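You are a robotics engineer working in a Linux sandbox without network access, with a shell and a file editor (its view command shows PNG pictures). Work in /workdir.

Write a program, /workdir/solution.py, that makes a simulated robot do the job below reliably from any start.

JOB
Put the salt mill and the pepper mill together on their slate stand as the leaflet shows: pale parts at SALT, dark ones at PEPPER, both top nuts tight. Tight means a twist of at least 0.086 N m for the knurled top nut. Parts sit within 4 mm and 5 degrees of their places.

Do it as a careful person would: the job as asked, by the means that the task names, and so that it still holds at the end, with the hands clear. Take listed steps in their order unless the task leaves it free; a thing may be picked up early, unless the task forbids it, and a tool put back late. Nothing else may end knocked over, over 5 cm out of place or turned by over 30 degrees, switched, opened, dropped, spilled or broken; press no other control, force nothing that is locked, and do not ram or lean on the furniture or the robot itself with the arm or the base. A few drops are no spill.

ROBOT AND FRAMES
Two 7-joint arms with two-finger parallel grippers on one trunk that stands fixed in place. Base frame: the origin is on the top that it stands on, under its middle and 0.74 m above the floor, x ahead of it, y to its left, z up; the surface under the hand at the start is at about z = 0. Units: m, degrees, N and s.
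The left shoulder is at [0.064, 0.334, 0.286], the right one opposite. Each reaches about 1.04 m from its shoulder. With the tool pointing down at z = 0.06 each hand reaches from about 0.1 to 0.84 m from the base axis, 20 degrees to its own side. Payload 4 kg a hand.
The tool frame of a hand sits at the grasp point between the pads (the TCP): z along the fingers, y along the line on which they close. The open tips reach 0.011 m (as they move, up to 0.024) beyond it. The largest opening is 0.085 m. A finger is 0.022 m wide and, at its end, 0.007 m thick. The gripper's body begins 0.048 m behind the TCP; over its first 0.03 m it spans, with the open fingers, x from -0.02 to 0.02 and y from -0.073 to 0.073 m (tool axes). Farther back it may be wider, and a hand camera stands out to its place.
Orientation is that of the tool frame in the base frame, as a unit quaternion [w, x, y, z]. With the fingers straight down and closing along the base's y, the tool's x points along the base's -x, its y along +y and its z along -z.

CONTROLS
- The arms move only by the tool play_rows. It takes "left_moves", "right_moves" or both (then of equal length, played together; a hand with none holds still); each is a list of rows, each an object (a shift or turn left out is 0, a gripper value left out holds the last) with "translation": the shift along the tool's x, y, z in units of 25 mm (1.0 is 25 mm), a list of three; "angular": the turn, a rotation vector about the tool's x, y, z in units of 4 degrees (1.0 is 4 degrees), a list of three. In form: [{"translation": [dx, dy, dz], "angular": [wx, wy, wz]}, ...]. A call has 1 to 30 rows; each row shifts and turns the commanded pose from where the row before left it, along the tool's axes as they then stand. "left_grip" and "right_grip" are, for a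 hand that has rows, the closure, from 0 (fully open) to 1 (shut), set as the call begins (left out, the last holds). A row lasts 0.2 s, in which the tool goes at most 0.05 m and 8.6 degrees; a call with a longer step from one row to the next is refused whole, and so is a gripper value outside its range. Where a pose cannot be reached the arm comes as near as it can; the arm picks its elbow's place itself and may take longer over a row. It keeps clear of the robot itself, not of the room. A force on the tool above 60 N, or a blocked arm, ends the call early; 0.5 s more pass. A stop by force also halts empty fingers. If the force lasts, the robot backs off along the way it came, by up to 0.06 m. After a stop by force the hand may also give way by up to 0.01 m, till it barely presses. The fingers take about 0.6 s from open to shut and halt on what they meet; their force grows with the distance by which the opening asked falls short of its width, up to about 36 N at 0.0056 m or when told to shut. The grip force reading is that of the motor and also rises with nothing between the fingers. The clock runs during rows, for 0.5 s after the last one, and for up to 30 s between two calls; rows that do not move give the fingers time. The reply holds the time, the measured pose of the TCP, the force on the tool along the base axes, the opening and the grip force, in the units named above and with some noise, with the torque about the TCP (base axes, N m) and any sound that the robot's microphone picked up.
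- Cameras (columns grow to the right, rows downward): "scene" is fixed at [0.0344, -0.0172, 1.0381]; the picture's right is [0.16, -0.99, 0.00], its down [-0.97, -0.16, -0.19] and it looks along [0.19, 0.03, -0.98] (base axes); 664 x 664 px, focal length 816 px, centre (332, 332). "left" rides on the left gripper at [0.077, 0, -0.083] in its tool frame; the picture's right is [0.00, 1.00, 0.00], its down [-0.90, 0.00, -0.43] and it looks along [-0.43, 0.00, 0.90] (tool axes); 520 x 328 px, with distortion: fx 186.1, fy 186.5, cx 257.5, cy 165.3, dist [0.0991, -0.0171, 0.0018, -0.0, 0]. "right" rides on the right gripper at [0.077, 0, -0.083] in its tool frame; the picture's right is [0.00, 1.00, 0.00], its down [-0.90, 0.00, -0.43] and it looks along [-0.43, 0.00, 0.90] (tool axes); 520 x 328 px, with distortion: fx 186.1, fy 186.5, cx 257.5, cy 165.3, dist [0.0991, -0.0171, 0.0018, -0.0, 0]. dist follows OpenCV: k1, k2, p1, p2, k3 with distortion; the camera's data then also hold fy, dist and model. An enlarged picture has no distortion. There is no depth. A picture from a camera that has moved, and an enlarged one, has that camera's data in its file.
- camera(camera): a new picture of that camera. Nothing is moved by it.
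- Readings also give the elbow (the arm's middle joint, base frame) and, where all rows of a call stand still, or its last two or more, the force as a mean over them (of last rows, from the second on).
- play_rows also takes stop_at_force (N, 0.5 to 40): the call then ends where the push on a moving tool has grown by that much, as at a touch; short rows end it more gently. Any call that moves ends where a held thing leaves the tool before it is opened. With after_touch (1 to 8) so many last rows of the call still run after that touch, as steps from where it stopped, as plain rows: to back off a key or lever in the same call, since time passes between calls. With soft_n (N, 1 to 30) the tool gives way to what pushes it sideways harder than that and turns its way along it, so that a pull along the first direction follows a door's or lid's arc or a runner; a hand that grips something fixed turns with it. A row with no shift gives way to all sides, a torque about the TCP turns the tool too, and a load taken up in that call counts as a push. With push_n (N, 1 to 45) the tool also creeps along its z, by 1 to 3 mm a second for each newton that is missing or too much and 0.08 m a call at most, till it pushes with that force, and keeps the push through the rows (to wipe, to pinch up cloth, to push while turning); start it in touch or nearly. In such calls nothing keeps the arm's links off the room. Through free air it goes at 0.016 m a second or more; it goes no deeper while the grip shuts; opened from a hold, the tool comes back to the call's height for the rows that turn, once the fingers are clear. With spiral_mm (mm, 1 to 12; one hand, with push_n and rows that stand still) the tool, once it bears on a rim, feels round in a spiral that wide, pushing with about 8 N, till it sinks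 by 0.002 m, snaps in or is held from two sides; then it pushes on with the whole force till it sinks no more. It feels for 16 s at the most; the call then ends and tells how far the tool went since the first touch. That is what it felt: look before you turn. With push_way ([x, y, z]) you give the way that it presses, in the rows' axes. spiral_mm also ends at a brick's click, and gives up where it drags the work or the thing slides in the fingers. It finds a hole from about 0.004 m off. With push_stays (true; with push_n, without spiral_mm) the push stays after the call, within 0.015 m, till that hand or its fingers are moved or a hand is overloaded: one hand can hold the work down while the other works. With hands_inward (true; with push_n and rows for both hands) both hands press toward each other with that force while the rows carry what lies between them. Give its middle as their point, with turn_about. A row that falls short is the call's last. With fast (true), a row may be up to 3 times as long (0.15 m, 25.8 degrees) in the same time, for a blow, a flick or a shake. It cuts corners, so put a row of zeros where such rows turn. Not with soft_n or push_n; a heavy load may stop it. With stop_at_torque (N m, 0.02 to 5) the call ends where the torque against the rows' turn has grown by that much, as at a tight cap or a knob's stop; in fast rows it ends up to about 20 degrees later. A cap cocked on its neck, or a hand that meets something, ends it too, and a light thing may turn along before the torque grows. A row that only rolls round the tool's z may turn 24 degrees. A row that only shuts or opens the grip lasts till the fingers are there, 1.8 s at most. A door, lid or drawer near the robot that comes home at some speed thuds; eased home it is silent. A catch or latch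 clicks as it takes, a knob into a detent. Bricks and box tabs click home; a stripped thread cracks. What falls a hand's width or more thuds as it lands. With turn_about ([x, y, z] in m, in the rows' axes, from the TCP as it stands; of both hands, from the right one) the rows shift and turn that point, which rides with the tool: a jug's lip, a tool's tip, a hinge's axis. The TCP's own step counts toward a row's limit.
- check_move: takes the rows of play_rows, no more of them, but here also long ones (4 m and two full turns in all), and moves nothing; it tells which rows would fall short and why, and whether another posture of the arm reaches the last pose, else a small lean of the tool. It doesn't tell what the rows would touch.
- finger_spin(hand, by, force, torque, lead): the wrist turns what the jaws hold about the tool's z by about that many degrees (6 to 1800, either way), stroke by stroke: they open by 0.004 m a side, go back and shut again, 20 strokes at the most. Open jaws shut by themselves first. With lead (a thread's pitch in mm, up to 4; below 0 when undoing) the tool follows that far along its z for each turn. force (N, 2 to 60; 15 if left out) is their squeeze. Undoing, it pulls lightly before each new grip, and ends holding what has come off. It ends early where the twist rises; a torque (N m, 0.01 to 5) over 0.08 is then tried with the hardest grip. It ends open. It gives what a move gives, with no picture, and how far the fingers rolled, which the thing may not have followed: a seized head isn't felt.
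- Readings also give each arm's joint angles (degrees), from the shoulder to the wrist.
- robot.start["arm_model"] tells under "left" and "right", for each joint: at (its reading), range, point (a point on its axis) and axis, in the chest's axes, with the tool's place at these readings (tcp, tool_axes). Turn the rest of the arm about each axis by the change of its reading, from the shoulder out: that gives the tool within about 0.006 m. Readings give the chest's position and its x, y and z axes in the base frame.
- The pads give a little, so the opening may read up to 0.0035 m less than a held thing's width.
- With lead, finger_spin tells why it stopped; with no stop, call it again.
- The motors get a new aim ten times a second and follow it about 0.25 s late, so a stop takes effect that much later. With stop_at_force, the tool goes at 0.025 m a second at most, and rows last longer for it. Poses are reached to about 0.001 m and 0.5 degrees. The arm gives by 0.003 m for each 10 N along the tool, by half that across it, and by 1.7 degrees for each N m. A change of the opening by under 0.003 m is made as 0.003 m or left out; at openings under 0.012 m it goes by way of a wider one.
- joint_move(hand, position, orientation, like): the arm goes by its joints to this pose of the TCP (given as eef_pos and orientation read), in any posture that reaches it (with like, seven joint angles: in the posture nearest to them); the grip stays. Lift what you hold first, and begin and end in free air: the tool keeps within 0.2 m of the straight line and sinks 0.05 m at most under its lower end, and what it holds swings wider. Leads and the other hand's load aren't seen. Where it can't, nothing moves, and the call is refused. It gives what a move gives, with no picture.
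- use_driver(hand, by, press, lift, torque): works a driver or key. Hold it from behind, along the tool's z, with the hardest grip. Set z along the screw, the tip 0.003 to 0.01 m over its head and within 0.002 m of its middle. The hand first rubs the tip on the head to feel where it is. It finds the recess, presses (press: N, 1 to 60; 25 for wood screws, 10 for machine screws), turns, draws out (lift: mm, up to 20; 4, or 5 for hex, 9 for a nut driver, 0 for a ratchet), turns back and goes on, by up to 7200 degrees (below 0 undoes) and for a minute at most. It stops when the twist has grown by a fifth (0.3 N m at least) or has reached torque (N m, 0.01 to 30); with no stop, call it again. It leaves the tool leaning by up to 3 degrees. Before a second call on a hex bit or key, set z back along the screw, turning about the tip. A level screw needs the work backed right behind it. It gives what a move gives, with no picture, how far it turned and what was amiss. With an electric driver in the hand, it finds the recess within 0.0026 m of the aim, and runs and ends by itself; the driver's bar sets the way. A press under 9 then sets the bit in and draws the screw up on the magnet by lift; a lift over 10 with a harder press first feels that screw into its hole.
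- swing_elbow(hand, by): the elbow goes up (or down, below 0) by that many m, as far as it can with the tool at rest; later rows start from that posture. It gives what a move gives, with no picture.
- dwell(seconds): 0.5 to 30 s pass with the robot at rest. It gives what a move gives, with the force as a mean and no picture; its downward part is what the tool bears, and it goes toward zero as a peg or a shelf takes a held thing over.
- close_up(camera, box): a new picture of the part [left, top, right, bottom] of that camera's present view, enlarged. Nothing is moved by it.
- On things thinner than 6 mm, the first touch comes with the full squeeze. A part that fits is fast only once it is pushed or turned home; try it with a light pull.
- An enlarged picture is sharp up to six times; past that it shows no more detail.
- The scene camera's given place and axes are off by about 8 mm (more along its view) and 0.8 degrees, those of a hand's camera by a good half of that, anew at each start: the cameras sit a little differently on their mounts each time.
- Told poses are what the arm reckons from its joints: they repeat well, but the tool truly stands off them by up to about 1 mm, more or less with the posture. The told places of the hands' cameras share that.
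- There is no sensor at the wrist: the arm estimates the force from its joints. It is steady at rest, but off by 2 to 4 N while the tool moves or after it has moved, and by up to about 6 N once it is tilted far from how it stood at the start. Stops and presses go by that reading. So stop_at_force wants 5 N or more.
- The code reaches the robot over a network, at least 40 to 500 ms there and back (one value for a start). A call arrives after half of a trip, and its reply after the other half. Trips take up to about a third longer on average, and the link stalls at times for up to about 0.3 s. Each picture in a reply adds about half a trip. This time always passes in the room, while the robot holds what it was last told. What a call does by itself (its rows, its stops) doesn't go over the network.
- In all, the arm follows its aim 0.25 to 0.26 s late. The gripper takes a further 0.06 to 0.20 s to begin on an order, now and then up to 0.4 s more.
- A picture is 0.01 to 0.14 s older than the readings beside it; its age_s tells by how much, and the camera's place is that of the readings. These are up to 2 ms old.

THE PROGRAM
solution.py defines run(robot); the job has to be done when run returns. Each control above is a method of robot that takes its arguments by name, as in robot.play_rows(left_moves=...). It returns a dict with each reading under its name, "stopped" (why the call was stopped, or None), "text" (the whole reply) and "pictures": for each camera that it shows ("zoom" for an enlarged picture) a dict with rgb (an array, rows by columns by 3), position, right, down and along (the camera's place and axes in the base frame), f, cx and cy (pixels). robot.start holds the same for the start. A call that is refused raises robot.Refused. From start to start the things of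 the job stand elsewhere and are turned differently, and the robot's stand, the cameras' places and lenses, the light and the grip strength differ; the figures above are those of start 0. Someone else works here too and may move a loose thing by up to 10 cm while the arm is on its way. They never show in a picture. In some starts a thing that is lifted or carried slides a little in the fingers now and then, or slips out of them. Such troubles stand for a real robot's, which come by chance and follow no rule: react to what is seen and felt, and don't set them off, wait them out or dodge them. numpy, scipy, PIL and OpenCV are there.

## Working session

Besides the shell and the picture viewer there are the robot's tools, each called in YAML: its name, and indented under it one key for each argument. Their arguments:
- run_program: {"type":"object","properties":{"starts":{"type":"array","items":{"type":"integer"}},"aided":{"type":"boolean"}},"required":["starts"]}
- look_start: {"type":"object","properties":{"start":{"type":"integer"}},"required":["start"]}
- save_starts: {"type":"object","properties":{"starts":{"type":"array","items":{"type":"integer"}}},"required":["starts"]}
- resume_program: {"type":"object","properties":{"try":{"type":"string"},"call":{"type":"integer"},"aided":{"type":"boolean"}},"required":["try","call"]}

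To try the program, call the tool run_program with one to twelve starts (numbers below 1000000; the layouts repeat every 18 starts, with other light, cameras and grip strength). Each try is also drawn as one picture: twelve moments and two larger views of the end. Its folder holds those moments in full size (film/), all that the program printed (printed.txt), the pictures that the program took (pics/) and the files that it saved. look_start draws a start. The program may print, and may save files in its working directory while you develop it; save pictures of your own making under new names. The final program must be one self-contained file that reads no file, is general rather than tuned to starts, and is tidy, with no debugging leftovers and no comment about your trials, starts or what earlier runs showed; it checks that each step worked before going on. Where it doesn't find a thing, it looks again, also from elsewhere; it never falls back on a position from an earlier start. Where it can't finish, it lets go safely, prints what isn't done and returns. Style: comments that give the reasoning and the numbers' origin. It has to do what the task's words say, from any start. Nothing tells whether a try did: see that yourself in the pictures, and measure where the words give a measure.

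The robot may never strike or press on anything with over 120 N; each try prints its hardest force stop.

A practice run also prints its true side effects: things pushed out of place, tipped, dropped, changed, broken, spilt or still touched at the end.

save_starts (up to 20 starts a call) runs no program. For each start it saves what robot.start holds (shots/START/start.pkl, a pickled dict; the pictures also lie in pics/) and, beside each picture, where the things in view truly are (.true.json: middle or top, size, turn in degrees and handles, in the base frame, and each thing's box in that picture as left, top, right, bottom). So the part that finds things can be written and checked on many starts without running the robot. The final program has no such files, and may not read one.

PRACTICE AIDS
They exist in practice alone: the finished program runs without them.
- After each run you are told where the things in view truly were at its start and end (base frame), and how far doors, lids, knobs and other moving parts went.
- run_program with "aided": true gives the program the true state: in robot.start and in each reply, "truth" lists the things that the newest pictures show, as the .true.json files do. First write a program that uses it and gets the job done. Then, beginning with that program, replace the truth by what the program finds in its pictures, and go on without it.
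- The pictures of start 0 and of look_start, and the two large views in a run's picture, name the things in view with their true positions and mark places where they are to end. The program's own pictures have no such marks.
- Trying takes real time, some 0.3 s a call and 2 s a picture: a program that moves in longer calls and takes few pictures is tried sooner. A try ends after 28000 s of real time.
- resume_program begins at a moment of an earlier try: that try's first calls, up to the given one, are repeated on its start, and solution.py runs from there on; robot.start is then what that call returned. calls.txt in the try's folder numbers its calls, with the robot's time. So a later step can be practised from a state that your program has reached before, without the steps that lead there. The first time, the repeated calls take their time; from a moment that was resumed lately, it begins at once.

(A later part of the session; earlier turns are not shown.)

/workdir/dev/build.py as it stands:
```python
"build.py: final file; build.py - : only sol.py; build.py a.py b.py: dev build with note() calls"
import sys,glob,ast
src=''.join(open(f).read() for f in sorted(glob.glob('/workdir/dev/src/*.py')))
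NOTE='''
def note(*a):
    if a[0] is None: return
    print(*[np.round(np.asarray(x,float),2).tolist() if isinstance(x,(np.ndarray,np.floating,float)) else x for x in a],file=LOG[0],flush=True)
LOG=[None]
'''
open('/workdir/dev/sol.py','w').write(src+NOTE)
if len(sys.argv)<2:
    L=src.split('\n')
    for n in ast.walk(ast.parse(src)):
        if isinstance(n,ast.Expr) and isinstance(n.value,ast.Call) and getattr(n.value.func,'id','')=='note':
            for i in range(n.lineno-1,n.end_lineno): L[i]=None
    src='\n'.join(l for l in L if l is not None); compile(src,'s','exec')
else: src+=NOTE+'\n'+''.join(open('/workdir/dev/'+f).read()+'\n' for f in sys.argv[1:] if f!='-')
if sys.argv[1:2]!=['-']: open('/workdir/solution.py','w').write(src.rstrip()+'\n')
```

```bash
cd /workdir/dev; cat src/70_mover.py src/40_body.py
```

```text
# ---------------------------------------------------------------- moving among the things, and looking at them

class Thing:
    def __init__(self, shape, pose, shade=0.0):
        self.shape, self.pose, self.shade = shape, pose, shade
        self.mill = None                # for a part: the mill in which it is seated
        self.seen_by = None             # the hand that has looked at it closely

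    def middle(self):
        return self.pose.at(self.shape.height / 2)

    def solids(self):
        # A seated part is set 4 mm low like the stand, since the fingers bring the next one down almost to its top.
        return self.shape.solids(self.pose.raised(-0.004) if self.mill and self.shape is not SPINDLE else self.pose)


class Option:
    """A posture of one arm with the tool's pose in it, the number of that pose among those offered, and a cost."""

    def __init__(self, hand, q, pose, index, cost):
        self.hand, self.q, self.pose, self.index, self.cost = hand, q, pose, index, cost


class Mover(Body):
    """Takes the hands from place to place, clear of all that is known."""

    def __init__(self, robot):
        super().__init__(robot)
        self.things, self.bounds = [], []
        self.errors = {hand: np.zeros(6) for hand in HANDS}
        self.mounts = {hand: self.pose(hand).seeing(told_pose(robot.start["pictures"][hand])) for hand in HANDS}
        self.parked, self.berths = set(), {}        # the hands that are parked; where each arm was when last parked
        self.trails = {hand: [] for hand in HANDS}  # the ways that each arm has gone since then

    def thing_solids(self, but=None):
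        return [solid for thing in self.things if thing is not but for solid in thing.solids()]

    def space(self, hand, opening=None, held=None, hold=None, later=False):
        """The room for one hand; `held` is a thing in it at the pose `hold`. `later` counts the other arm as parked."""
        other = self.berths[OTHER[hand]] if later else self.solids(OTHER[hand])
        return Space(self.arms[hand], TRUNK + self.bounds + self.thing_solids(held) + other,
                     self.opening(hand) if opening is None else opening, held.shape.balls(hold) if hold else ())

    def options(self, hand, space, tcps, frames, costs=0.0, drop=0.0, below=None):
        """Ways to hold the tool at the poses and to go `drop` straight down from them (in the space `below`).

        Costs count like degrees of joint travel. The cheapest way comes first.
        """
        arm, below = self.arms[hand], below or space
        tcps, costs = np.broadcast_to(tcps, (len(frames), 3)), np.broadcast_to(costs, len(frames))
        room = space.way_room(tcps, frames, drop, below)
        fine = np.flatnonzero(room)
        if not len(fine):
            return []
        q, index = arm.inverse(tcps[fine], frames[fine], np.arange(-75, 76, 15))
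        index, keep = fine[index], (arm.slack(q) > MARGIN) & arm.usual(q)
        q, index = q[keep], index[keep]
        slack, links = arm.slack(q), space.link_room(q)
        keep = links > 0.01
        if drop:
            way = [tcps[index] - depth * UP for depth in np.linspace(0, drop, int(drop / 0.03) + 2)[1:]]
            postures, free = below.follow(q, way, [frames[index]] * len(way))
            keep, slack = keep & free, np.minimum(slack, arm.slack(postures[-1]))
        change = np.abs(q - self.joints(hand))
        cost = (costs[index] + change.max(1) / 2 + change.sum(1) / 6 + 3 * np.maximum(0, 30 - slack)
                + 6000 * np.maximum(0, 0.015 - room[index]) + 1500 * np.maximum(0, 0.04 - links))
        return [Option(hand, q[k], Pose(tcps[index[k]], frames[index[k]]), index[k], cost[k])
                for k in np.argsort(cost) if keep[k]]

    def travel(self, options, space, ceiling=0.75):
        """Goes to the first of the options to which there is a way, and returns it."""
        # A straight way to a posture that is nearly as good beats a winding way to the best one.
        near = [(option, 0) for option in options[:12] if option.cost < options[0].cost + 25]
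        far = [(option, 600) for option in options[:3] + options[3::max(1, len(options) // 3)]]
        for option, attempts in near + far:
            hand, start = option.hand, self.joints(option.hand)
            path = space.route(start, option.q, ceiling, attempts)
            if path is None:
                continue
            self.parked.discard(hand)
            # In short hops the robot's own way between two postures is the one that was checked here.
            hops = [q for a, b in zip([start] + path, path)
                    for q in np.linspace(a, b, int(np.abs(b - a).max() // 45) + 2)[1:]]
            self.trails[hand].append([start] + hops)
            if all(self.step(hand, q, option.pose if q is hops[-1] else None) for q in hops):
                return option
        raise NoWay("there is no free way")

    def step(self, hand, q, goal):
        """One short hop. Returns whether the arm has come to about the posture that was meant."""
        arm, start = self.arms[hand], self.joints(hand)
        tcps, frames, points, _ = arm.forward(np.linspace(start, q, int(np.abs(q - start).max() / 2) + 2))
        poses = list(map(Pose, tcps[1:-1], frames[1:-1])) + [goal or Pose(tcps[-1], frames[-1])]
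        try:
            stop = self.hop(hand, q, poses[-1])
        except Trouble:                 # refused: rows along the same way
            note("REFUSED", start, q, __import__("sys").exc_info()[1])
            stop = self.glide(hand, polyline([self.aim[hand]] + poses, 0.03))
        self.insist(stop)
        off = length(arm.forward(self.joints(hand))[2][0, 3] - points[-1, 3])
        note("POSTURE" if off > 0.05 or np.abs(self.joints(hand) - q).max() > 25 else None, start, q, self.joints(hand), off)
        return off < 0.08 and np.abs(self.joints(hand) - q).max() < 45

    def carry(self, hand, space, goals, drop=0.0, below=None):
        """Takes a load to one of the tool poses, from which it can go `drop` down. Returns the number of that pose.

        It goes the direct way and no higher than it must, as one carries anything that could fall.
        """
        start, (tcps, frames), below = self.aim[hand], stacked(goals), below or space
        room = space.way_room(tcps, frames, drop, below)
        costs = np.degrees(length(turn_between(start.frame, frames))) + 6000 * np.maximum(0, 0.015 - room)
        for index in [index for index in np.argsort(costs) if room[index]][:14]:
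            way = self.low_way(space, start, goals[index])
            if way is None:
                continue
            onward = way + steps(goals[index], goals[index].raised(-drop), 0.03)
            postures, free = space.follow(self.joints(hand)[None], *stacked(onward))
            if free[0] and space.arm.slack(postures[len(way) - 1:, 0]).min() > 15:
                self.insist(self.glide(hand, way, rest=1))
                return index
        ceiling = max(start.origin[2], tcps[:, 2].max()) + 0.15
        return self.travel(self.options(hand, space, tcps, frames, 0.0, drop, below), space, ceiling).index

    @staticmethod
    def low_way(space, start, goal):
        line = [start] + steps(start, goal, 0.02)
        (tcps, frames), lowest = stacked(line), min(start.origin[2], goal.origin[2])
        wanted = min(0.02, space.hand_room(tcps[[0, -1]], frames[[0, -1]]).min() - 0.001)
        tcps[1:-1, 2], tight = lowest, np.ones(len(line), bool)
        while True:
            tight[tight] = space.hand_room(tcps[tight], frames[tight]) < wanted
            if not tight.any():
                break
            tcps[tight, 2] += 0.015
            if tcps[:, 2].max() > 0.4:
                return None
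        # The hand is up one step before an obstacle, and climbs by 3 cm a step.
        apart = np.abs(np.arange(len(line)) - np.arange(len(line))[:, None])
        heights = (tcps[:, 2] - 0.03 * np.maximum(apart - 1, 0)).max(1)
        corners = [start] + [pose.raised(height - pose.origin[2]) for pose, height in zip(line, heights)] + [goal]
        way = polyline(corners, 0.022)
        return way if space.hand_room(*stacked(way)).min() > min(wanted, 0.008) - 0.002 else None

    def park(self, hand):
        """High in front of its own shoulder, out of the other hand's way."""
        side, space = np.sign(self.arms[hand].shoulder[1]), self.space(hand)
        places = np.repeat([[0.38, side * y, 0.4] for y in (0.4, 0.34, 0.28)], 12, 0)
        frames = tool_frame(np.tile(np.arange(0, 360, 30.0), 3))
        while hand not in self.parked:
            trail = list(self.trails[hand])
            try:
                self.travel(self.options(hand, space, places, frames, np.repeat([0, 60, 120], 12)), space)
            except NoWay:
                if not trail:
                    raise
                self.trails[hand] = trail[:-1]
                self.retrace(hand, space, trail[-1])
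            else:
                self.parked.add(hand)
                self.berths[hand], self.trails[hand] = self.solids(hand), []

    def retrace(self, hand, space, hops):
        """Out of a corner by the way that led into it, if that is still free."""
        way = [self.joints(hand)] + hops[::-1]
        note("RETRACE", hand, len(hops))
        if space.room(np.linspace(way[:-1], way[1:], 20).reshape(-1, 7)).min() > 0.002:
            all(self.step(hand, q, None) for q in way[1:])

    def spread(self, hand, opening):
        """Sets the opening of the empty fingers, in a place where there is room for that."""
        if self.space(hand, opening).room(self.joints(hand)[None])[0] < 0.005:
            self.park(hand)
        self.grip(hand, opening)

    def hidden(self, hand, tcps, frames, target, size, room, but=None):
        """At which tool poses a thing comes within `room` of the line of sight, `size` or more before the target."""
        ways = unit(tcps + frames @ self.mounts[hand].origin - target)
        rays = target + np.arange(size, 0.16, 0.008)[:, None] * ways[:, None]
        return gap(TRUNK + column(self.arms[hand]) + self.thing_solids(but), rays, room) < 0

    def face(self, hand, target, distances, yaws, leans, costs=0.0, aside=0.0):
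        """Brings the hand's camera to look at the target; the arguments list the poses to choose from."""
        distances, yaws, leans = (a.ravel() for a in np.broadcast_arrays(distances, yaws, leans))
        frames, mount, space = tool_frame(yaws, leans), self.mounts[hand], self.space(hand)
        # The target lies 8 degrees above the picture's middle, away from the fingers, and at the slope `aside`.
        sight = mount.frame @ unit([aside, -0.14, 1])
        tcps = target - distances[:, None] * (frames @ sight) - frames @ mount.origin
        hidden = self.hidden(hand, tcps, frames, target, 0.045, 0.012)
        return self.travel(self.options(hand, space, tcps, frames, np.ravel(costs) + 150 * hidden), space)

    def look(self, hand, target, radius):
        """An enlarged view, from where the hand is, of what lies within `radius` of the target."""
        lens, mount = self.robot.start["pictures"][hand], self.mounts[hand]
        size = np.array(lens["rgb"].shape[1::-1])
        seen = mounted(self.pose(hand).carrying(mount), self.errors[hand]).local(target)
        slope = seen[:2] / max(seen[2], 0.02)
        square, (k1, k2) = min(slope @ slope, 3.0), lens["dist"][:2]
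        middle = np.array([lens["cx"], lens["cy"]]) + lens["f"] * slope * (1 + k1 * square + k2 * square ** 2)
        half = size / 2 * np.clip(2 * lens["f"] * radius * (1 + square / 2) / max(seen[2], 0.02) / size[1], 1 / 6, 1)
        middle = np.clip(middle, half, size - half)
        try:
            picture = self.robot.close_up(camera=hand, box=[*(middle - half), *(middle + half)])["pictures"]["zoom"]
        except self.robot.Refused as why:
            raise Trouble(f"close_up was refused: {why}")
        # The camera's place is reckoned from the TCP's, so that what is seen and what is commanded err alike.
        frame = told_pose(picture).frame
        told = Pose(self.pose(hand).origin + frame @ mount.frame.T @ mount.origin, frame)
        view = View(hand, picture, told, self.errors[hand], target)
        return view.behind(TRUNK + self.solids("left") + self.solids("right"))


# ---------------------------------------------------------------- the robot's controls

class Body:
    """The robot's calls in terms of poses in the base frame."""

    def __init__(self, robot):
        self.robot, self.now = robot, robot.start
        self.arms = {hand: Arm(robot.start, hand) for hand in HANDS}
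        # Rows go on from the commanded pose, which the robot does not tell, so it is kept here.
        self.aim = {hand: self.pose(hand) for hand in HANDS}

    def pose(self, hand):
        w, x, y, z = self.now[hand + "_orientation"]
        return Pose(self.now[hand + "_eef_pos"], Rotation.from_quat([x, y, z, w]).as_matrix())

    def joints(self, hand):
        return np.array(self.now[hand + "_joint angles"])

    def opening(self, hand):
        return self.now[hand + "_opening"]

    def force(self, hand):
        return np.array(self.now[hand + "_contact_force"])

    def call(self, hand, control, aim=None, /, **arguments):
        """One moving call; returns why it stopped early, or None."""
        try:
            self.now = getattr(self.robot, control)(**arguments)
        except self.robot.Refused as why:
            raise Trouble(f"{control} was refused: {why}")
        stop, reached = self.now["stopped"], self.pose(hand)
        # Rows that fall short are not reported, yet later ones go on from where the arm is. Under the forces used
        # here it gives way by 5 mm at the most.
        if aim and not stop and (length(reached.origin - aim.origin) > 0.007
                                 or length(turn_between(reached.frame, aim.frame)) > np.radians(4)):
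            stop = "the arm fell short"
        self.aim[hand] = aim if aim and not stop else reached
        return stop

    @staticmethod
    def insist(stop):
        """For moves through free air, which nothing should have stopped."""
        if stop:
            raise Trouble(stop)

    def play(self, hand, rows, aim=None, closure=None, **options):
        if closure is not None:
            options[hand + "_grip"] = float(np.clip(closure, 0, 1))
        return self.call(hand, "play_rows", aim, **{hand + "_moves": rows}, **options)

    def glide(self, hand, poses, rest=0, **options):
        """One row to each of the poses, then `rest` rows that stand still."""
        poses, rows = [self.aim[hand]] + list(poses), []
        for before, after in zip(poses, poses[1:]):
            step = before.seeing(after)
            rows.append({"translation": (step.origin / 0.025).tolist(),
                         "angular": (Rotation.from_matrix(step.frame).as_rotvec(degrees=True) / 4).tolist()})
        rows += [{}] * rest
        for first in range(0, len(rows), 30):
            stop = self.play(hand, rows[first:first + 30], poses[min(first + 30, len(poses) - 1)], **options)
            if stop:
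                return stop
        return None

    def line(self, hand, goal, step=0.02, **options):
        return self.glide(hand, steps(self.aim[hand], goal, step), **options)

    def hop(self, hand, q, goal):
        x, y, z, w = Rotation.from_matrix(goal.frame).as_quat().tolist()
        return self.call(hand, "joint_move", goal, hand=hand, position=goal.origin.tolist(), orientation=[w, x, y, z],
                         like=q.tolist())

    def grip(self, hand, opening):
        return self.play(hand, [{}], self.aim[hand], closure=1 - opening / FULL_OPENING)

    def solids(self, hand):
        """Where that arm and its hand are now."""
        tool, opening = self.pose(hand), self.opening(hand)
        centres, radii = link_balls(self.arms[hand].forward(self.joints(hand))[2])
        pads = [Solid(tool.place([0, side * (opening / 2 + 0.0035), fingertip(opening) - 0.019]),
                      (0.011, 0.0035, 0.019), tool.frame) for side in (1, -1)]
        links = [Solid(centre, skin=radius) for centre, radius in zip(centres[0], radii)]
        gripper = [Solid(tool.place(ball[:3]), skin=ball[3]) for ball in hand_balls(opening) if ball[3] > 0.01]
        return column(self.arms[hand]) + pads + links + gripper
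```

```bash
cd /workdir/dev; cat src/60_vision.py; cat f3.py
```

```text
# ---------------------------------------------------------------- pictures

FINE = 16           # slopes are kept as whole numbers, in sixteenths of the picture's grain
CLEAN = 0.0028      # the grain of a good picture's colour slopes; a poor camera in dim light has four times as much


def told_pose(picture):
    axes = np.column_stack([picture["right"], picture["down"], picture["along"]])
    return Pose(picture["position"], Rotation.from_matrix(axes).as_matrix())


def mounted(told, error):
    """A camera's true pose from its told one and the error of its mount (shift and turn in its own axes)."""
    return told.carrying(Pose(error[:3], turn(error[3:])))


def tones(rgb):
    """Logarithms make contrast the same in light and shade; the two colour ratios ignore shadows altogether."""
    red, green, blue = np.moveaxis(np.log(rgb.astype(np.float32) + 12), -1, 0)
    return np.stack([(red + 2 * green + blue) / 4, red - green, green - blue], -1)


def slopes_of(rgb, blur):
    """The slopes of the tones to the right and downward, and their grain: their size where all is plain."""
    smooth = cv2.GaussianBlur(tones(rgb), (0, 0), blur)
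    slopes = [cv2.Sobel(smooth, cv2.CV_32F, *way) / 8 for way in ((1, 0), (0, 1))]
    return slopes, np.maximum(np.median(np.hypot(*slopes), (0, 1)), 0.002)


class View:
    """An enlarged picture (these have no distortion) with its camera."""

    def __init__(self, hand, picture, told, error, target):
        self.hand, self.told, self.camera = hand, told, mounted(told, error)
        self.distance = max(self.camera.local(target)[2], 0.05)
        # The told centre counts from the picture's corner, pixel indices from the first pixel's middle.
        self.focal, self.centre = picture["f"], np.array([picture["cx"], picture["cy"]]) - 0.5
        self.size = np.array(picture["rgb"].shape[1::-1])
        self.screen = np.full(self.size[::-1], np.inf, np.float32)      # depth of what is known to block the view
        self.rgb = picture["rgb"]
        # A grainy picture is smoothed more; what grain is left is made up for by averaging along the contours.
        self.blur = 0.9 * float(np.clip(slopes_of(self.rgb, 0.9)[1][2] / CLEAN, 1, 5)) ** 0.35
        slopes, grain = slopes_of(self.rgb, self.blur)
        self.graininess = max(1.2 * grain[2] / CLEAN, 1)
        self.slopes = [np.rint(FINE * slope / grain).astype(np.int16) for slope in slopes]
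        self.maps = {}                  # kept by `edge_maps`, and shared with the view's copies

    def project(self, points, camera=None):
        seen = (camera or self.camera).local(points)
        return self.centre + self.focal * seen[..., :2] / np.maximum(seen[..., 2:], 1e-3)

    def scale(self, point):
        """Pixels a metre at that point."""
        return self.focal / max(self.camera.local(point)[2], 0.02)

    def behind(self, solids):
        """The same view, knowing that these solids hide what lies beyond them."""
        view = copy.copy(self)
        view.screen = np.full_like(self.screen, np.inf)
        rim = heading(np.arange(0, 360, 30.0)) @ self.camera.frame.T
        for solid in sorted(solids, key=lambda solid: -self.camera.local(solid.centre)[2]):
            points = (solid.corners()[:, None] + (solid.skin + 0.001) * rim).reshape(-1, 3)
            points = points[self.camera.local(points)[:, 2] > 0.03]
            if len(points):
                hull = cv2.convexHull(np.clip(self.project(points), -2e4, 2e4).astype(np.int32))
                cv2.fillConvexPoly(view.screen, hull, float(self.camera.local(solid.centre)[2]))
        np.minimum(view.screen, self.screen, out=view.screen)
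        return view

    def shows(self, points):
        """Which points lie in the picture with nothing known in front of them."""
        pixels = self.project(points)
        inside = ((pixels > 3) & (pixels < self.size - 4)).all(-1)
        column, row = np.moveaxis((pixels * inside[..., None]).astype(int), -1, 0)
        return inside & (self.camera.local(points)[..., 2] < self.screen[row, column])

    @staticmethod
    def sample(image, pixels):
        pixels = np.asarray(pixels, np.float32)
        return cv2.remap(image, pixels[..., 0], pixels[..., 1], cv2.INTER_LINEAR, borderMode=cv2.BORDER_REPLICATE)

    def brightness(self, points):
        """The logarithm of the brightness at those of the points that show."""
        column, row = np.rint(self.project(points[self.shows(points)])).astype(int).T
        return tones(self.rgb[row, column])[:, 0]

    def normals(self, points, tangents):
        along = unit(self.project(points + 1e-4 * tangents) - self.project(points))
        return along[:, ::-1] * [1, -1]

    def across(self, pixels, normals, reach):
        """The slopes along and across each normal, in units of the grain, from -reach to reach pixels along it."""
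        line = pixels[:, None] + np.arange(-reach, reach + 1)[:, None] * normals[:, None]
        right, down = (self.sample(slope, line) / np.float32(FINE) for slope in self.slopes)
        x, y = normals.T[:, :, None, None].astype(np.float32)
        return right * x + down * y, right * y - down * x


def edge_credit(strength):
    """0 for what grain alone gives (up to 2.5), nearing 1 for any clear edge."""
    over = np.maximum(strength - 2.5, 0)
    return over / (over + 2.5)


class Trace:
    """A shape's contour at one pose in one view, and the picture's edges across it."""

    def __init__(self, view, shape, pose, spacing=0.002):
        spacing = max(spacing, 2.5 / view.scale(pose.origin))
        points, tangents = shape.contour(pose.local(view.camera.origin), spacing)
        seen = view.shows(pose.place(points))
        # Any two lines pass for a thin shaft, so the wide part of a thing is also judged by itself.
        wide = length(points[:, :2]) > shape.radius / 4
        self.view, self.points, self.wide = view, points[seen], wide[seen]
        self.share = min(seen.sum() / max(len(seen), 1), self.wide.sum() / max(wide.sum(), 1))
        self.pixels = view.project(pose.place(self.points))
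        self.normals = view.normals(pose.place(self.points), tangents[seen] @ pose.frame.T)
        depths = view.camera.local(pose.place(self.points))[:, 2:]
        apart = cdist(self.pixels, self.pixels) * depths / (spacing * view.focal)
        # Rims seen edge-on crowd their points onto one line, which must count only once.
        self.weights = 1 / np.exp(-2.5 * np.square(np.minimum(apart, 3))).sum(1)
        # Each point is averaged with two neighbours to either side on its own line.
        order = np.abs(np.arange(len(apart)) - np.arange(len(apart))[:, None])
        beside = (order <= 2) & (apart <= 1.5 * order) & (self.normals @ self.normals.T > 0.7)
        count = np.maximum(beside.sum(1, keepdims=True), 1)
        self.mixing = (beside * np.minimum(np.sqrt(count), view.graininess) / count).astype(np.float32)

    def offsets(self, pose, camera=None):
        """How far, in pixels along its normal, each point lies from here with the thing at another pose."""
        return np.sum((self.view.project(pose.place(self.points), camera) - self.pixels) * self.normals, 1)

    def ridges(self, reach):
        """Credit for each crest of edge strength along the normals, zero between the crests."""
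        square, skew = (np.square(np.tensordot(self.mixing, slope, 1)).sum(2)
                        for slope in self.view.across(self.pixels, self.normals, reach + 1))
        strength = np.sqrt(np.maximum(square - 3 * skew, 0))
        middle = strength[:, 1:-1]
        return edge_credit(middle) * ((middle >= strength[:, :-2]) & (middle > strength[:, 2:])), strength

    def nearest_edges(self, reach=4):
        """For each point the offset of the likeliest edge, to a fraction of a pixel, and its credit."""
        credit, strength = self.ridges(reach)
        places, rows = np.arange(-reach, reach + 1), np.arange(len(credit))
        best = np.argmax((credit > 0) * strength[:, 1:-1] * np.exp(-np.square(places / (0.6 * reach))), 1)
        before, at, after = (strength[rows, best + k] for k in range(3))
        fraction = np.clip((after - before) / (2 * (2 * at - before - after) + 1e-6), -0.5, 0.5)
        return places[best] + fraction, credit[rows, best]


def fit(views, shape, pose, freedoms, pivot=0.0, tries=2500):
    """The pose near `pose` at which the shape's contour lies best on the edges in all views.

    `freedoms` are rows of (shift, turn) that span how far the pose may be off. Returns the pose, the share of the
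    visible contour that has an edge under it, and the share of the contour that is visible in the best view.
    """
    freedoms, random = np.array(freedoms, float), np.random.default_rng(0)

    def posed(x):
        return pose.moved(*np.split(x @ freedoms, 2), pivot)

    def linear(x):
        traces = [Trace(view, shape, posed(x)) for view in views]
        traces = [trace for trace in traces if len(trace.points) >= 8]
        slopes = [np.column_stack([trace.offsets(posed(x + 0.01 * way)) / 0.01 for way in np.eye(len(x))])
                  for trace in traces]
        return traces, slopes

    # First by random samples of the whole span, which stray edges cannot trap, in ever smaller spans.
    x, span = np.zeros(len(freedoms)), 1.0
    while True:
        traces, slopes = linear(x)
        if not traces:
            return pose, 0.0, 0.0
        slope = np.vstack(slopes)
        reach = int(min(span * np.abs(slope).sum(1).max(), 90)) + 2
        blur = max(1.0, span * np.sqrt(np.square(slope).sum(1).mean()) / tries ** (1 / len(x)))
        credit = np.vstack([trace.ridges(reach)[0] for trace in traces])
        credit = np.max([np.roll(credit, k, 1) * np.exp(-0.5 * (k / blur) ** 2)
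                         for k in range(-int(2 * blur), int(2 * blur) + 1)], 0)
        samples = np.vstack([0 * x, random.uniform(-span, span, (tries, len(x)))])
        columns = np.clip(np.rint(samples @ slope.T).astype(int) + reach, 0, 2 * reach)
        weights = np.hstack([trace.weights for trace in traces])
        scores = credit[np.arange(len(credit)), columns] @ weights / weights.sum()
        scores -= 0.02 * np.square(x + samples).mean(1)
        x, span = x + samples[np.argmax(scores)], span * 0.4
        if blur <= 1.0:
            break
    # Then by least squares on the nearest edges.
    for reach in (4, 3, 3):
        traces, slopes = linear(x)
        if not traces:
            return pose, 0.0, 0.0
        slope = np.vstack(slopes)
        offset, credit = np.hstack([trace.nearest_edges(reach) for trace in traces])
        step = 0 * x
        for _ in range(4):
            weight = credit / (1 + np.square((offset - slope @ step) / 0.8))
            step = np.linalg.solve(slope.T @ (weight[:, None] * slope) + 4 * np.eye(len(x)),
                                   slope.T @ (weight * offset) - 4 * x)
        x = x + step
    # The sections are good to about 0.3 mm, the edges to the width of the smoothing.
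    allowed = np.hstack([np.full(len(trace.points), trace.view.blur + 0.0003 * trace.view.scale(pose.origin))
                         for trace in traces])
    agree = np.minimum(1, 1.5 * credit) * np.exp(-0.5 * np.square((offset - slope @ step) / allowed))
    weights, wide = np.hstack([(trace.weights, trace.wide) for trace in traces])
    match = min(np.average(agree, weights=weights), np.average(agree, weights=weights * wide) if wide.sum() > 30 else 1)
    return posed(x), match, max(trace.share for trace in traces)


def shifts(*ways):
    return [np.append(way, np.zeros(3)) for way in ways]


def twists(*ways):
    return [np.append(np.zeros(3), np.radians(way)) for way in ways]


def on_table(reach):
    return shifts([reach, 0, 0], [0, reach, 0])


def anywhere(reach):
    return shifts(*reach * np.eye(3))


def tipped(pose, angle):
    return twists(angle * pose.frame[:, 0], angle * pose.frame[:, 1])


def shade(views, shape, pose):
    """The logarithm of how much brighter the part is than the table round it."""
    shades = []
    for view in views:
        spots = (pose.place(shape.surface(pose.local(view.camera.origin))),
                 pose.origin * [1, 1, 0] + (shape.radius + 0.025) * heading(np.arange(0, 360, 10.0)))
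        part, table = map(view.brightness, spots)
        if min(len(part), len(table)) > 10:
            shades.append(np.median(part) - np.median(table))
    return np.median(shades) if shades else 0.0


def foot_scores(view, pose):
    """How well each turn from 0 to 89 degrees of the spindle's square foot explains a view of it from the side.

    Three upright edges show: both sides, and the nearest corner with its two bevel lines. The faces between are plain.
    """
    eye = pose.local(view.camera.origin)
    toward = unit(eye * [1, 1, 0])
    side, across = np.cross(UP, toward), np.arange(-140, 141) / 1e4
    band = across[:, None] * side + np.linspace(0.002, 0.005, 9)[:, None, None] * UP
    profile = view.sample(tones(view.rgb), view.project(pose.place(band))).mean(0)
    slope = length(np.gradient(cv2.GaussianBlur(profile, (1, 13), 0, sigmaY=2), axis=0))
    credit = slope / (slope + 0.01)
    # The foot is 14 mm square with 0.6 mm bevels: eight corners, 9.4 mm from its middle.
    corners = 0.0094 * heading(np.arange(90.0)[:, None] + (np.arange(45, 360, 90)[:, None] + [-2.6, 2.6]).ravel())
    at = corners @ side / (1 - corners @ toward / length(eye))
    edges = np.column_stack([at.min(1), np.take_along_axis(at, np.argsort(corners @ toward, 1)[:, -2:], 1), at.max(1)])
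    faces = edges[:, :1] + np.linspace(0, 1, 60) * (edges[:, 3:] - edges[:, :1])
    plain = np.abs(faces[:, :, None] - edges[:, None]).min(2) > 0.001
    offsets = np.arange(-15, 16)[:, None, None] / 1e4
    scores = np.interp(edges + offsets, across, credit).mean(2)
    scores -= (np.interp(faces + offsets, across, credit) * plain).max(2) / 2
    return (scores - 0.1 * np.square(offsets[..., 0] / 0.0015)).max(0)


def calibrate(views, pose, error, doubt):
    """The error of one camera's mount and the stand's pose that best explain that camera's views of the stand.

    `doubt` is how far, in metres, the stand may lie from `pose`. Returns both and the number of views that agree.
    """
    spread = np.repeat([0.008, 0.015, doubt, min(doubt, 0.002), 4 * doubt], [3, 3, 2, 1, 1])
    x, used = np.append(error, np.zeros(4)), []

    def stand(x):
        return pose.moved(x[6:9], x[9] * UP)

    for reach in (0.02, 0.005, 0.002):
        used = []
        for view in views:
            view.camera = mounted(view.told, x[:6])
            seen, match, share = fit([view], STAND, stand(x), anywhere(reach) + twists(200 * reach * UP))
            if match > 0.5 and share > 0.4:
                trace = Trace(view, STAND, seen)
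                used.append((trace, *trace.nearest_edges(3)))

        def misses(x):
            pixels = [(trace.offsets(stand(x), mounted(trace.view.told, x[:6])) - offset) * credit
                      for trace, offset, credit in used]
            return np.concatenate([x / spread] + pixels)

        x = least_squares(misses, x, loss="soft_l1", x_scale=spread).x
    for view in views:
        view.camera = mounted(view.told, x[:6])
    return x[:6], stand(x), len(used)


"whole job on the kinematic stand-in, vision mocked"
import sys,time,os
os.environ['OMP_NUM_THREADS']='1'
import sol
from fake import *
SH={'spindle':SPINDLE,'ring':RING,'barrel':BARREL,'plate':PLATE,'head':HEAD,'nut':NUT}
sol.fit=lambda views,shape,pose,*a,**k:(pose,0.8,1.0)
sol.foot_scores=lambda v,p:np.eye(90)[17]
VERB=os.environ.get('V')
if not VERB: sol.note=lambda *a:None
class F(Fake):
    def __init__(s,n): super().__init__(n); s.now['stopped']=None; s.spins=0
    def play_rows(s,**k):
        r=super().play_rows(**k)
        for h in HANDS:
            if k.get(h+'_grip')==1 and s.job.grasp: s.now[h+'_opening']=s.job.grasp.width-0.001
        return {**s.now,'stopped':None}
    def finger_spin(s,hand,**k):
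        s.spins+=1
        return {**s.now,'stopped':'twist' if s.spins%4 in(3,0) else None,'fingers rolled':2 if s.spins%4==0 else 900}
class J(Assembler):
    def look(s,hand,target,radius):
        class V:
            def behind(v,_): return v
        return V()
    def load(s):
        T={(t['name'],tuple(t['centre'])):t for t in s.robot.start['truth']}
        for t in T.values():
            c=np.array(t['centre']); n=t['name']; R=turn([0,0,np.radians(t['yaw']+90)])
            if n=='leaflet':
                if s.leaflet is None or abs(c[1])<abs(s.leaflet.pose.origin[1]): s.leaflet=Thing(LEAFLET,Pose(c*[1,1,0]-0.048*R[:,0],R))
            elif 'slate' in n: s.stand=Thing(STAND,Pose(c*[1,1,0],R))
            elif 'block' in n: s.block=Thing(BLOCK,Pose(c*[1,1,0],R))
        s.things=[s.stand,s.block]; s.sockets=dict(zip(MILLS,SOCKETS)); s.stands={h:s.stand.pose for h in HANDS}
        for t in T.values():
            c=np.array(t['centre']); n=t['name']
            if n.split()[-1] not in SH: continue
            sh=SH[n.split()[-1]]; a=UP
            if t['tilt']>5: a=turn(np.radians(t['tilt'])*heading(np.array(t.get('az',20)+90.)))@UP
            p=Pose(c-a*sh.height/2 if t['tilt']>5 else c*[1,1,0],frame_about(a))
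            s.shade=0.5 if 'salt' in n else -0.3
            s.add_part([],sh,p,0.07); s.things[-1].shade=s.shade; s.things[-1].name=n
    def look_round(s):
        if s.stand: raise Trouble("no")
        super().look_round()
    def survey(s):
        for h in HANDS: s.park(h)
        if s.stand is None:
            s.fence(True); s.overview(); s.load()
        s.fence()
    def inspect(s,shape,pose):
        g=Thing(shape,pose); s.things.append(g); v=s.views_of(pose.at(shape.height/2),0.03); s.things.remove(g)
        if len(v)<3: print('  only',len(v),'views',shape.name)
        if shape is not SPINDLE or 1: 
            if angle_between(pose.axis,UP)<80: pose=Pose(pose.origin if pose.origin[2]>0.02 and pose.axis[2]>.99 else pose.at(shape.height/2)*[1,1,0])
        s.add_part([],shape,pose,0.006); s.fence(); s.things[-1].shade=s.last.shade; return True
    def plan(s,part,mill,*f):
        s.last=part; g=super().plan(part,mill,*f)
        if g is None: s.log.append('xx:draw'); return g
        s.log.append(f"{part.shape.name[:2]}:{g.hand[0]}{g.slant}"+('' if g.rest is None else f'>{g.rest}')+'B'*bool(g.hidden.any())+'T'*bool(g.opening-g.width<0.013)+'S'*bool(g.manner[-1]==SHALLOW)); return g
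def go(n,mod=None):
    r=F(n); j=r.job=J(r); j.log=[]; t=time.time()
    try: j.assemble()
    except Trouble as w: print('STOP',w)
    j.finish(); print(n,r.calls,round(r.now['clock']),round(time.time()-t),' '.join(j.log),j.undone(),flush=True)
if __name__=='__main__':
    for n in map(int,sys.argv[1:]): go(n)
```

```bash
cd /workdir/dev; python3 build.py -; (timeout 280 python3 f3.py 3 7 2>&1 | tail -8) & (timeout 280 python3 f3.py 1 12 2>&1 | tail -8); wait; cat t3.py
```

```text
1 331 555 27 sp:l-10 sp:l0 gr:r-25 gr:l-25 ba:l-10 ba:r-10 dr:l0 dr:r-20 he:r0 he:l0 to:r0 to:r0 []
12 322 534 18 sp:l0 sp:r0 gr:r-25 gr:r-25 ba:l-10 ba:r-10 dr:l0 dr:l0 he:r0 he:l-10 to:l0 to:r0 []
3 320 534 25 sp:r0 sp:r-10 gr:r-25 gr:l-25 ba:l-10 ba:r-10 dr:l0 dr:r0 he:r0 he:l-30 to:l0 to:r0 []
7 322 541 21 sp:r-10 sp:r20 gr:r-25 gr:l-25 ba:l-10 ba:r-10 dr:l0 dr:r0 he:r0 he:l-20 to:l0 to:r0 []
"planning stress test: a part in an odd pose at a random place, at the stage where it is needed"
from f3 import *
import io,contextlib
def stage(n,shape):
    r=F(n); j=r.job=J(r); j.log=[]; j.load(); j.fence()
    for h in HANDS: j.line(h,j.aim[h].raised(0.37-j.aim[h].origin[2]),0.03)
    for h in HANDS: j.park(h)
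    for sh in PARTS[:PARTS.index(shape)]:
        for p,m in zip(j.parts(sh),MILLS): p.mill=m; p.pose=j.seat(None,sh,m)
    return j
def spy(j):
    tr=j.travel; j.where=[]
    def travel(o,*a):
        try: return tr(o,*a)
        except NoWay: j.where=[sys._getframe(k).f_code.co_name for k in(1,2,3)]+[str(len(o))]+([str(j.joints(o[0].hand).round()),str(o[0].q.round())] if o else []); raise
    j.travel=travel
def scatter(j,part,tilt,rng):
    while True:
        a=rng.random(); base=part.pose.origin*(1-a)+a*j.stand.pose.origin; spot=(base+rng.normal(0,0.05,3))*[1,1,0]
        pose=part.shape.resting(tilt,rng.uniform(0,360)).moved(spot)
        b=part.shape.balls(pose)
        sol_=TRUNK+j.fixed+j.bounds[2:]+[s for t in j.things if t is not part for s in t.solids()]
        if spot[0]>-0.04 and gap(sol_,b[None,:,:3],b[:,3]*0.9)[0]>0.0: return pose
if __name__=='__main__':
  rng=np.random.default_rng(int(sys.argv[2]))
  for shape,tilt in eval(sys.argv[1]):
    out=[]; t=time.time()
    for k in range(int(sys.argv[3])):
        n=int(rng.integers(16)); j=stage(n,shape); part=j.loose(shape)[0]; part.pose=levelled(shape,scatter(j,part,tilt,rng))
        c=part.middle(); j.sides=min(j.sides[0],c[1]-.06),max(j.sides[1],c[1]+.06); j.fence()
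        j.look_round=lambda:(j.let_go(),(j.grasp is None and len(j.loose(shape))<2 and j.inspect(shape,j.last.pose)),j.survey()); spy(j); j.choose=lambda sh,m,a:[p for p in j.loose(sh) if p is not other][0]; other=j.loose(shape)[1]
        try:
            with contextlib.redirect_stdout(io.StringIO()) as f: j.fit_part(shape,'salt')
            out.append(','.join(x[3:] for x in j.log))
        except Trouble as w:
            if os.environ.get('W'): out.append('<'+' '.join(j.where)+'>')
            d=j.stand.pose.local(c); out.append(','.join(x[3:] for x in j.log[:4])+f'FAIL({n}:{c[0]*1e3:.0f},{d[0]*1e3:.0f},{d[1]*1e3:.0f} {f.getvalue().split(": ")[-1][-32:-16]})')
    print(shape.name,tilt,round(time.time()-t),' '.join(out),flush=True)
```

```bash
cd /workdir/dev; (W=1 timeout 550 python3 t3.py "[(SPINDLE,96)]" 13 30 2>&1 | tail -3) & (W=1 timeout 550 python3 t3.py "[(NUT,90),(NUT,180)]" 13 20 2>&1 | tail -3); wait
```

```text
top nut 90 192 l-65>0,r0 l-90>90,l-45>0,l0 l-85>90,l-40>0,l0 r-90>90,l50>0,l0 r-45>0TS,l0 l-85>90,l-45>0,l0 l-45>0,l0 l100>90,l45>0,l0 l-90>90,r-65>0,l0 l-95>90,r50>0,l0 draw,r-65>0,r0 l-90>90TS,r-90>90,r-45>0,l0 l-95>90,r-45>0,l0 draw,draw,draw,draw,draw,draw,r-45>0T,r0 l50>0,l0 l-45>0,l0 l100>90,l-45>0,l0 r-45>0T,l0 l105>90,r35>0,r0 l100>90,l-45>0,l0
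top nut 180 156 l-135>90,r50>0,l0 l-135>90,l-65>0,l0 l-135>90,l-65>0,l0 l-140>90,r-65>0,l0 l-135>90,l50>0,l0 r-140>90,r45>0,l0 r125>90,l25>0,r0 l-135>90,l50>0,l0 l-135>90,l-65>0,l0 <> l-135>90,r-115>90,r-110>90,l45>0FAIL(10:163,-85,16 ) l-135>90,l-50>0,l0 r-135>90,r-50>0,l0 l-135>90,r-65>0,l0 l-135>90,l-50>0,l0 r-135>90,l-105>90,l-90>90,r-90>90,r-45>0,r0 l-135>90,l45>0,l0 r-145>90,r-65>0,r0 l-135>90,l-50>0,l0 r-140>90,l-90>90,r-65>0,l0 l-135>90,l45>0,l0
```

```bash
cd /workdir/dev; cat g1.py; echo ------; cat g2.py; echo -----; cat e3.py; cat src/50_shapes.py
```

```text
from e3 import *
import glob
def model(op,th=7,tipd=0):
    t,p=fingertip(op)*1e3+tipd,op*500; L=[]
    for s in (1,-1):
        L+=[((11,s*p,t),(11,s*(p+th),t)),((11,s*p,t),(-11,s*p,t))]+[((x,s*y,t),(x,s*y,t-22)) for x,y in((11,p),(11,p+th),(-11,p))]
    d=Drawn('f',(0,0,0),[np.zeros((2,3))]); d.lines=np.array(L)/1e3; return d
def tool(d):
    h=d['hand']; w,x,y,z=d['now'][h+'_orientation']; return Pose(d['now'][h+'_eef_pos'],Rotation.from_quat([x,y,z,w]).as_matrix())
if __name__=='__main__':
    S=shots('031_start109'); ims=[]
    for i in (2,5,14):
        d=S[i]; v=view(d,[x['err'] for x in S if x['hand']==d['hand']][-1]); v.screen[:]=np.inf; m=model(d['now'][d['hand']+'_opening']); T=tool(d)
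        im=overlay(v,[(m,T)],3,sp=9); ims.append(im[-330:]); print(d['now'][d['hand']+'_opening'])
    ov.save('m',ims,1)
------
from g1 import *
def model(op):
    t,p=fingertip(op)*1e3-3,op*500; L=[]
    for s in (1,-1):
        L+=[((11,s*(p+1),t),(11,s*(p+7),t)),((11,s*(p+7),t),(11,s*(p+7),t-14)),((-11,s*p,t-2),(-11,s*p,t-20))]
    d=Drawn('f',(0,0,0),[np.zeros((2,3))]); d.lines=np.array(L)/1e3; return d
def firsts(run):
    f=open(f'/workdir/runs/{run}/shots.pkl','rb'); S=[]
    while len(S)<60:
        try: S.append(pickle.load(f))
        except Exception: break
        if S[-1]['tag']=='locate': break
    return S
runs=[d.split('/')[-1] for d in sorted(glob.glob('/workdir/runs/02[3-59]_*')+glob.glob('/workdir/runs/031_*'))]
if __name__=='__main__':
  R=[]
  for run in runs:
    S=firsts(run); s=run
    for h in HANDS:
        V=[]; last=S[-1]
        cam=[l for l in open(f'/workdir/runs/{run}/notes.txt') if l.startswith('camera '+h)][1]
        a=[eval(x) for x in __import__('re').findall(r'\[.*?\]',cam)]; err=np.r_[np.array(a[0])/1e3,np.radians(a[1])]
        for d in S:
            if d['hand']==h and d['tag']=='overview':
                v=view(d,err); v.screen[:]=np.inf; v.camera=tool(d).seeing(v.camera); V.append(v); op=d['now'][h+'_opening']
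        ray=unit(np.array([0,0,.005])-V[0].camera.origin); Y=np.array([0,1.,0]); D=np.cross(ray,Y)
        p,m,sh=fit(V[:8],model(op),Pose(np.zeros(3)),shifts(.004*Y,.004*D,.005*ray)+twists(2*ray))
        r=[*(np.array([Y,D,ray])@p.origin*1e3),np.degrees(turn_between(np.eye(3),p.frame))@ray]; R.append(r)
        s+=f'  {h[0]} {op} {np.round(r,1).tolist()} m{m:.2f} z{a[2][2]}'
    print(s,flush=True)
  print(np.mean(R,0),np.std(R,0))
-----
from e1 import *
import fake,sol
sol.LOG[0]=sys.stdout
def restore(run,i,S=None,cls=Assembler):
    S=S or shots(run); d=S[i]; n=int(run.split('start')[1])
    r=fake.Fake(n if n<18 else n%18); r.now.update(d['now']); r.now['stopped']=None
    j=cls(r); j.now=r.now
    for h in HANDS: j.aim[h]=r.aim[h]=j.pose(h)
    for n_,p,m,sh in d['things']:
        t=Thing(NM[n_],Pose(*p),sh); t.mill=m
        if n_=='stand': j.stand=t
        if n_=='block': j.block=t
        if NM[n_] in PARTS: j.add_part([],t.shape,t.pose,0.07); j.things[-1]=t
        else: j.things.append(t)
    j.stands={h:Pose(*p) for h,p in d['stands'].items()}; j.sockets=dict(zip(MILLS,SOCKETS))
    for l in open(f'/workdir/runs/{run}/notes.txt'):
        if l.startswith('leaflet'):
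            a,b=l[8:].split(']'); j.leaflet=Thing(LEAFLET,Pose(np.array(eval(a+']'))/1e3).spun(float(b.split()[0]))); break
    for h in HANDS: j.errors[h]=[x['err'] for x in S[:i+1] if x['hand']==h][-1]
    j.fence(); return j,S
if __name__=='__main__':
  for run,i,rd in (('018_start0',104,6),('018_start14',103,6)):
    j,S=restore(run,i); j.fence(True); hop=j.hop
    def hop2(h,q,g):
        q0=j.joints(h)
        for s in (0.33,0.66,1):
            qq=q0+(q-q0)*s; t,f,p,_=j.arms[h].forward(qq); print(qq.round(),'elbow',p[0,3],'wrist',p[0,5],'tcp',t[0])
        print(); return hop(h,q,g)
    j.hop=hop2
    yaws, leans, distances = (a.ravel() for a in np.meshgrid(np.arange(0, 360, 30.0), [-12, 0, 15], [0.39, 0.45]))
    target=np.array([.05,.3,.02]); costs = np.abs(wrap(yaws - azimuth(target) - 135 * rd)) / 1.5 + np.abs(leans + 5) + 600 * distances
    print(run,j.sides); j.face('left',target,distances,yaws,leans,costs)
# ---------------------------------------------------------------- what the things look like

class Turned:
    """A round part, given by its section: (radius, height) in mm, up the outside and back down the inside."""

    def __init__(self, name, section, bulk, grips, seat, tilt=180):
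        self.name = name
        self.section = np.array(section) / 1000
        self.bulk = np.array(bulk) / 1000           # (radius, bottom, top) of cylinders that cover the part
        self.grips = np.array(grips) / 1000         # bands to hold it by: (from, to, lowest height for the pads)
        self.seat = seat / 1000                     # height of its underside over the table in the finished mill
        self.tilt = tilt                            # the largest tilt at which it needs to be looked for
        self.radius, self.height = self.section.max(0)
        self.extent = max(self.radius, self.height / 2)
        sides = unit(np.roll(self.section, -1, 0) - self.section)
        self.normals = sides[:, ::-1] * [1, -1]
        self.sharp = np.sum(sides * np.roll(sides, 1, 0), 1) < 0.6
        self.filled = np.zeros((700, 700), np.uint8)                                 # 0.25 mm cells
        cv2.fillPoly(self.filled, [np.round(self.section * 4000).astype(np.int32) + [0, 8]], 1)
        self.filled = cv2.erode(self.filled, np.ones((3, 3), np.uint8))

    def width(self, grip):
        outside = self.section[1:np.argmax(self.section[:, 1]) + 1]
        return 2 * np.interp(np.linspace(grip[0], grip[1], 9), outside[:, 1], outside[:, 0]).max()

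    def lowest(self, pose):
        """Height of the part's lowest point. The spindle's foot, which is not in its section, counts as 17 mm wide."""
        return pose.origin[2] + (np.vstack([self.section, (0.0085, 0)]) @ [-length(pose.axis[:2]), pose.axis[2]]).min()

    def resting(self, tilt, yaw=0.0):
        """The pose in which it lies on the table with its middle over the origin and its top toward `yaw`."""
        frame = turn(np.radians(yaw) * UP) @ turn([0, np.radians(tilt), 0])
        pose = Pose(-self.height / 2 * frame[:, 2], frame)
        return pose.raised(-self.lowest(pose))

    def solids(self, pose):
        return [Solid(pose.at((low + high) / 2), (radius, (high - low) / 2), pose.frame)
                for radius, low, high in self.bulk]

    def balls(self, pose):
        """The part as rows of (x, y, z, radius)."""
        rows = []
        for radius, low, high in self.bulk:
            inset = min(radius, high - low) / 2
            heights = np.linspace(low + inset, high - inset, int((high - low) / max(radius, 0.008)) + 1)
            rows += [(*pose.at(height), radius) for height in heights]
        return np.array(rows)

    def unhidden(self, points, eye):
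        reaches = np.geomspace(0.0008, self.height + 2 * self.radius, 36)[:, None, None]
        on_ray = points + reaches * unit(eye - points)
        column = np.minimum(length(on_ray[..., :2]) * 4000 + 0.5, 699).astype(int)
        return ~self.filled[np.clip(on_ray[..., 2] * 4000 + 8.5, 0, 699).astype(int), column].any(0)

    def contour(self, eye, spacing):
        """Points and directions of the edges seen from `eye`, all in the part's own frame."""
        away, facing = max(length(eye[:2]), 1e-6), np.arctan2(eye[1], eye[0])
        points, tangents = [], []
        for i, (radius, height) in enumerate(self.section):
            count = max(10, int(2 * np.pi * radius / spacing))
            angle = (np.arange(count) + 0.5) * 2 * np.pi / count
            front = [n[0] * (away * np.cos(angle) - radius) + n[1] * (eye[2] - height) > 0
                     for n in self.normals[[i - 1, i]]]
            angle = facing + angle[((front[0] != front[1]) | (front[0] & self.sharp[i])) & (radius > 0)]
            points.append(np.stack([radius * np.cos(angle), radius * np.sin(angle), height + 0 * angle], 1))
            tangents.append(np.stack([-np.sin(angle), np.cos(angle), 0 * angle], 1))
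            # The two lines along which the next face turns away from the eye.
            outward, upward = self.normals[i]
            cos = (radius - upward * (eye[2] - height) / outward) / away if abs(outward) > 1e-6 else 1
            if abs(cos) < 1:
                ends = self.section[[i, (i + 1) % len(self.section)]]
                for angle in facing + np.array([1, -1]) * np.arccos(cos):
                    a, b = np.column_stack([ends[:, 0] * np.cos(angle), ends[:, 0] * np.sin(angle), ends[:, 1]])
                    count = int(round(length(np.cross(b - a, unit(eye - a))) / spacing))
                    points.append(a + (np.arange(count)[:, None] + 0.5) / max(count, 1) * (b - a))
                    tangents.append(np.tile(unit(b - a), (count, 1)))
        points, tangents = np.vstack(points), np.vstack(tangents)
        seen = self.unhidden(points, eye)
        return points[seen], tangents[seen]

    def surface(self, eye):
        """Points on faces that look toward the eye, for reading the part's colour."""
        share, angle = np.array([0.3, 0.7])[:, None, None], heading(np.arange(0, 360, 15.0))
        sides = np.roll(self.section, -1, 0) - self.section
        wide = length(sides) > 0.003
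        spots = (self.section + share * sides)[:, wide].reshape(-1, 1, 2)
        normals = np.tile(self.normals[wide], (2, 1))[:, None]
        points, normals = ((a[..., :1] * angle + a[..., 1:] * UP).reshape(-1, 3) for a in (spots, normals))
        return points[(np.sum(normals * unit(eye - points), 1) > 0.55) & self.unhidden(points, eye)]


class Drawn:
    """A slab (half length, half width, height), known by closed lines on it that show from above; all in mm."""

    def __init__(self, name, size, loops, bosses=()):
        self.name, self.size = name, np.array(size) / 1000
        self.bosses = np.array(bosses) / 1000       # (x, y, radius, height) of what is round and stands out of it
        self.radius, self.height = self.size[1:]
        self.lines = np.concatenate([np.stack([loop, np.roll(loop, -1, 0)], 1) for loop in loops]) / 1000

    def solids(self, pose):
        # 4 mm lower than it is, so that fingers may come as close to its top as to the table.
        return [Solid(pose.at(-0.004), self.size, pose.frame)] + [
            Solid(pose.place([x, y, -0.004]), (radius, height)) for x, y, radius, height in self.bosses]

    def contour(self, eye, spacing):
        return along_lines(self.lines, spacing)


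def along_lines(lines, spacing):
    counts = np.maximum(1, length(lines[:, 1] - lines[:, 0]) / spacing).astype(int)
    share = np.concatenate([(np.arange(count) + 0.5) / count for count in counts])[:, None]
    start, end = np.repeat(lines, counts, 0).transpose(1, 0, 2)
    return start + share * (end - start), unit(end - start)


def rectangle(x, y, z, half_x, half_y):
    return np.array([(x + a * half_x, y + b * half_y, z) for a, b in ((1, 1), (-1, 1), (-1, -1), (1, -1))])


def circle(x, y, z, radius):
    return np.array([x, y, z]) + radius * heading(np.arange(0, 360, 7.5))


# The sections were measured with the hand cameras, from several sides.
SPINDLE = Turned("spindle", [(0, 7), (16.2, 7), (16.2, 10), (11.2, 10), (11, 14.2), (4.3, 24.3), (2.9, 24.3),
                             (2.9, 137), (2.2, 137.7), (0, 137.7)],
                 bulk=[(10.3, 0, 7), (16.5, 7, 10), (11.5, 10, 24), (3, 24, 138)],
                 grips=[(92, 128, 90), (57, 93, 55), (30, 66, 28)], seat=28.5, tilt=96)
RING = Turned("grinding ring", [(12.4, 0), (18.5, 0), (18.5, 13.2), (12.4, 13.2)],
              bulk=[(18.5, 0, 14)], grips=[(0.5, 13, -5)], seat=38.5, tilt=90)
BARREL = Turned("barrel", [(20.5, 0), (27.4, 0), (28.6, 7.3), (28, 20.7), (24.4, 34), (23, 48), (22.8, 62), (24.9, 77),
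                           (26.3, 89.7), (26, 91), (13.9, 91), (13.9, 25.8), (20.5, 25.8)],
                bulk=[(28.5, 0, 35), (26.3, 35, 91)], grips=[(84, 91, 75), (44, 70, 40), (6, 22, 5)], seat=26)
PLATE = Turned("drive plate", [(5.5, 0), (13, 0), (13, 4), (18.4, 4), (18.4, 11.8), (3.5, 11.8), (3.5, 2.6)],
               bulk=[(18.5, 0, 12)], grips=[(4, 11.8, 4.8)], seat=113)
HEAD = Turned("head", [(21.5, 0), (25, 0), (27.9, 8.6), (28.2, 18.9), (26.1, 28.7), (20, 35.8), (10, 39.2), (3.7, 39.2),
                       (3.7, 10), (7, 7), (21.5, 7)],
              bulk=[(28.2, 0, 30), (25, 30, 39)], grips=[(9, 21, 4)], seat=117.5)
NUT = Turned("top nut", [(4.3, 0), (8.8, 0), (10, 1.3), (10, 11.2), (8, 15.2), (4, 16.7), (0, 17), (0, 12), (3.3, 12),
                         (3.3, 1)], bulk=[(10, 0, 17)], grips=[(1.3, 11.2, 2.5)], seat=157.5)
PARTS = (SPINDLE, RING, BARREL, PLATE, HEAD, NUT)        # in the leaflet's order
SHADED = (RING, BARREL, HEAD)                            # these come as a pale and a dark one
TIP, SOCKET_RIM = SPINDLE.seat + SPINDLE.height, 0.035
THREAD = 0.0056                                          # how far above its seat the nut rests before it is turned
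# The stand's x points from the labels to the sockets.
SOCKETS = np.array([[0.0075, 0.0551, 0], [0.0075, -0.0551, 0]])
LABELS = np.array([[-0.0353, 0.0551, 0.0263], [-0.0353, -0.0551, 0.0263]])
MILLS = ("salt", "pepper")
STAND = Drawn("stand", (50, 100, 26), [loop for y in (55.1, -55.1) for loop in (
    circle(7.5, y, 35, 17.6), rectangle(7.5, y, 35, 7.6, 7.6), rectangle(-35.3, y, 26.3, 11.3, 30.1))],
              bosses=[(7.5, y, 15, 35) for y in (55.1, -55.1)])
BLOCK = Drawn("block", (30, 65, 17), [rectangle(0, 0, 17, 30, 65)] + [rectangle(0, y, 17, 7.6, 7.6) for y in (35, -35)])
# Of the leaflet, which leans back by 20 degrees, only the lowest 8 cm show from above. Its origin is on its foot.
LEAFLET = Drawn("leaflet", (0, 210, 265), [np.array([(29, 210, 80), (0, 210, 0), (0, -210, 0), (29, -210, 80),
                                                     (0, -210, 0), (0, 210, 0)])])
```

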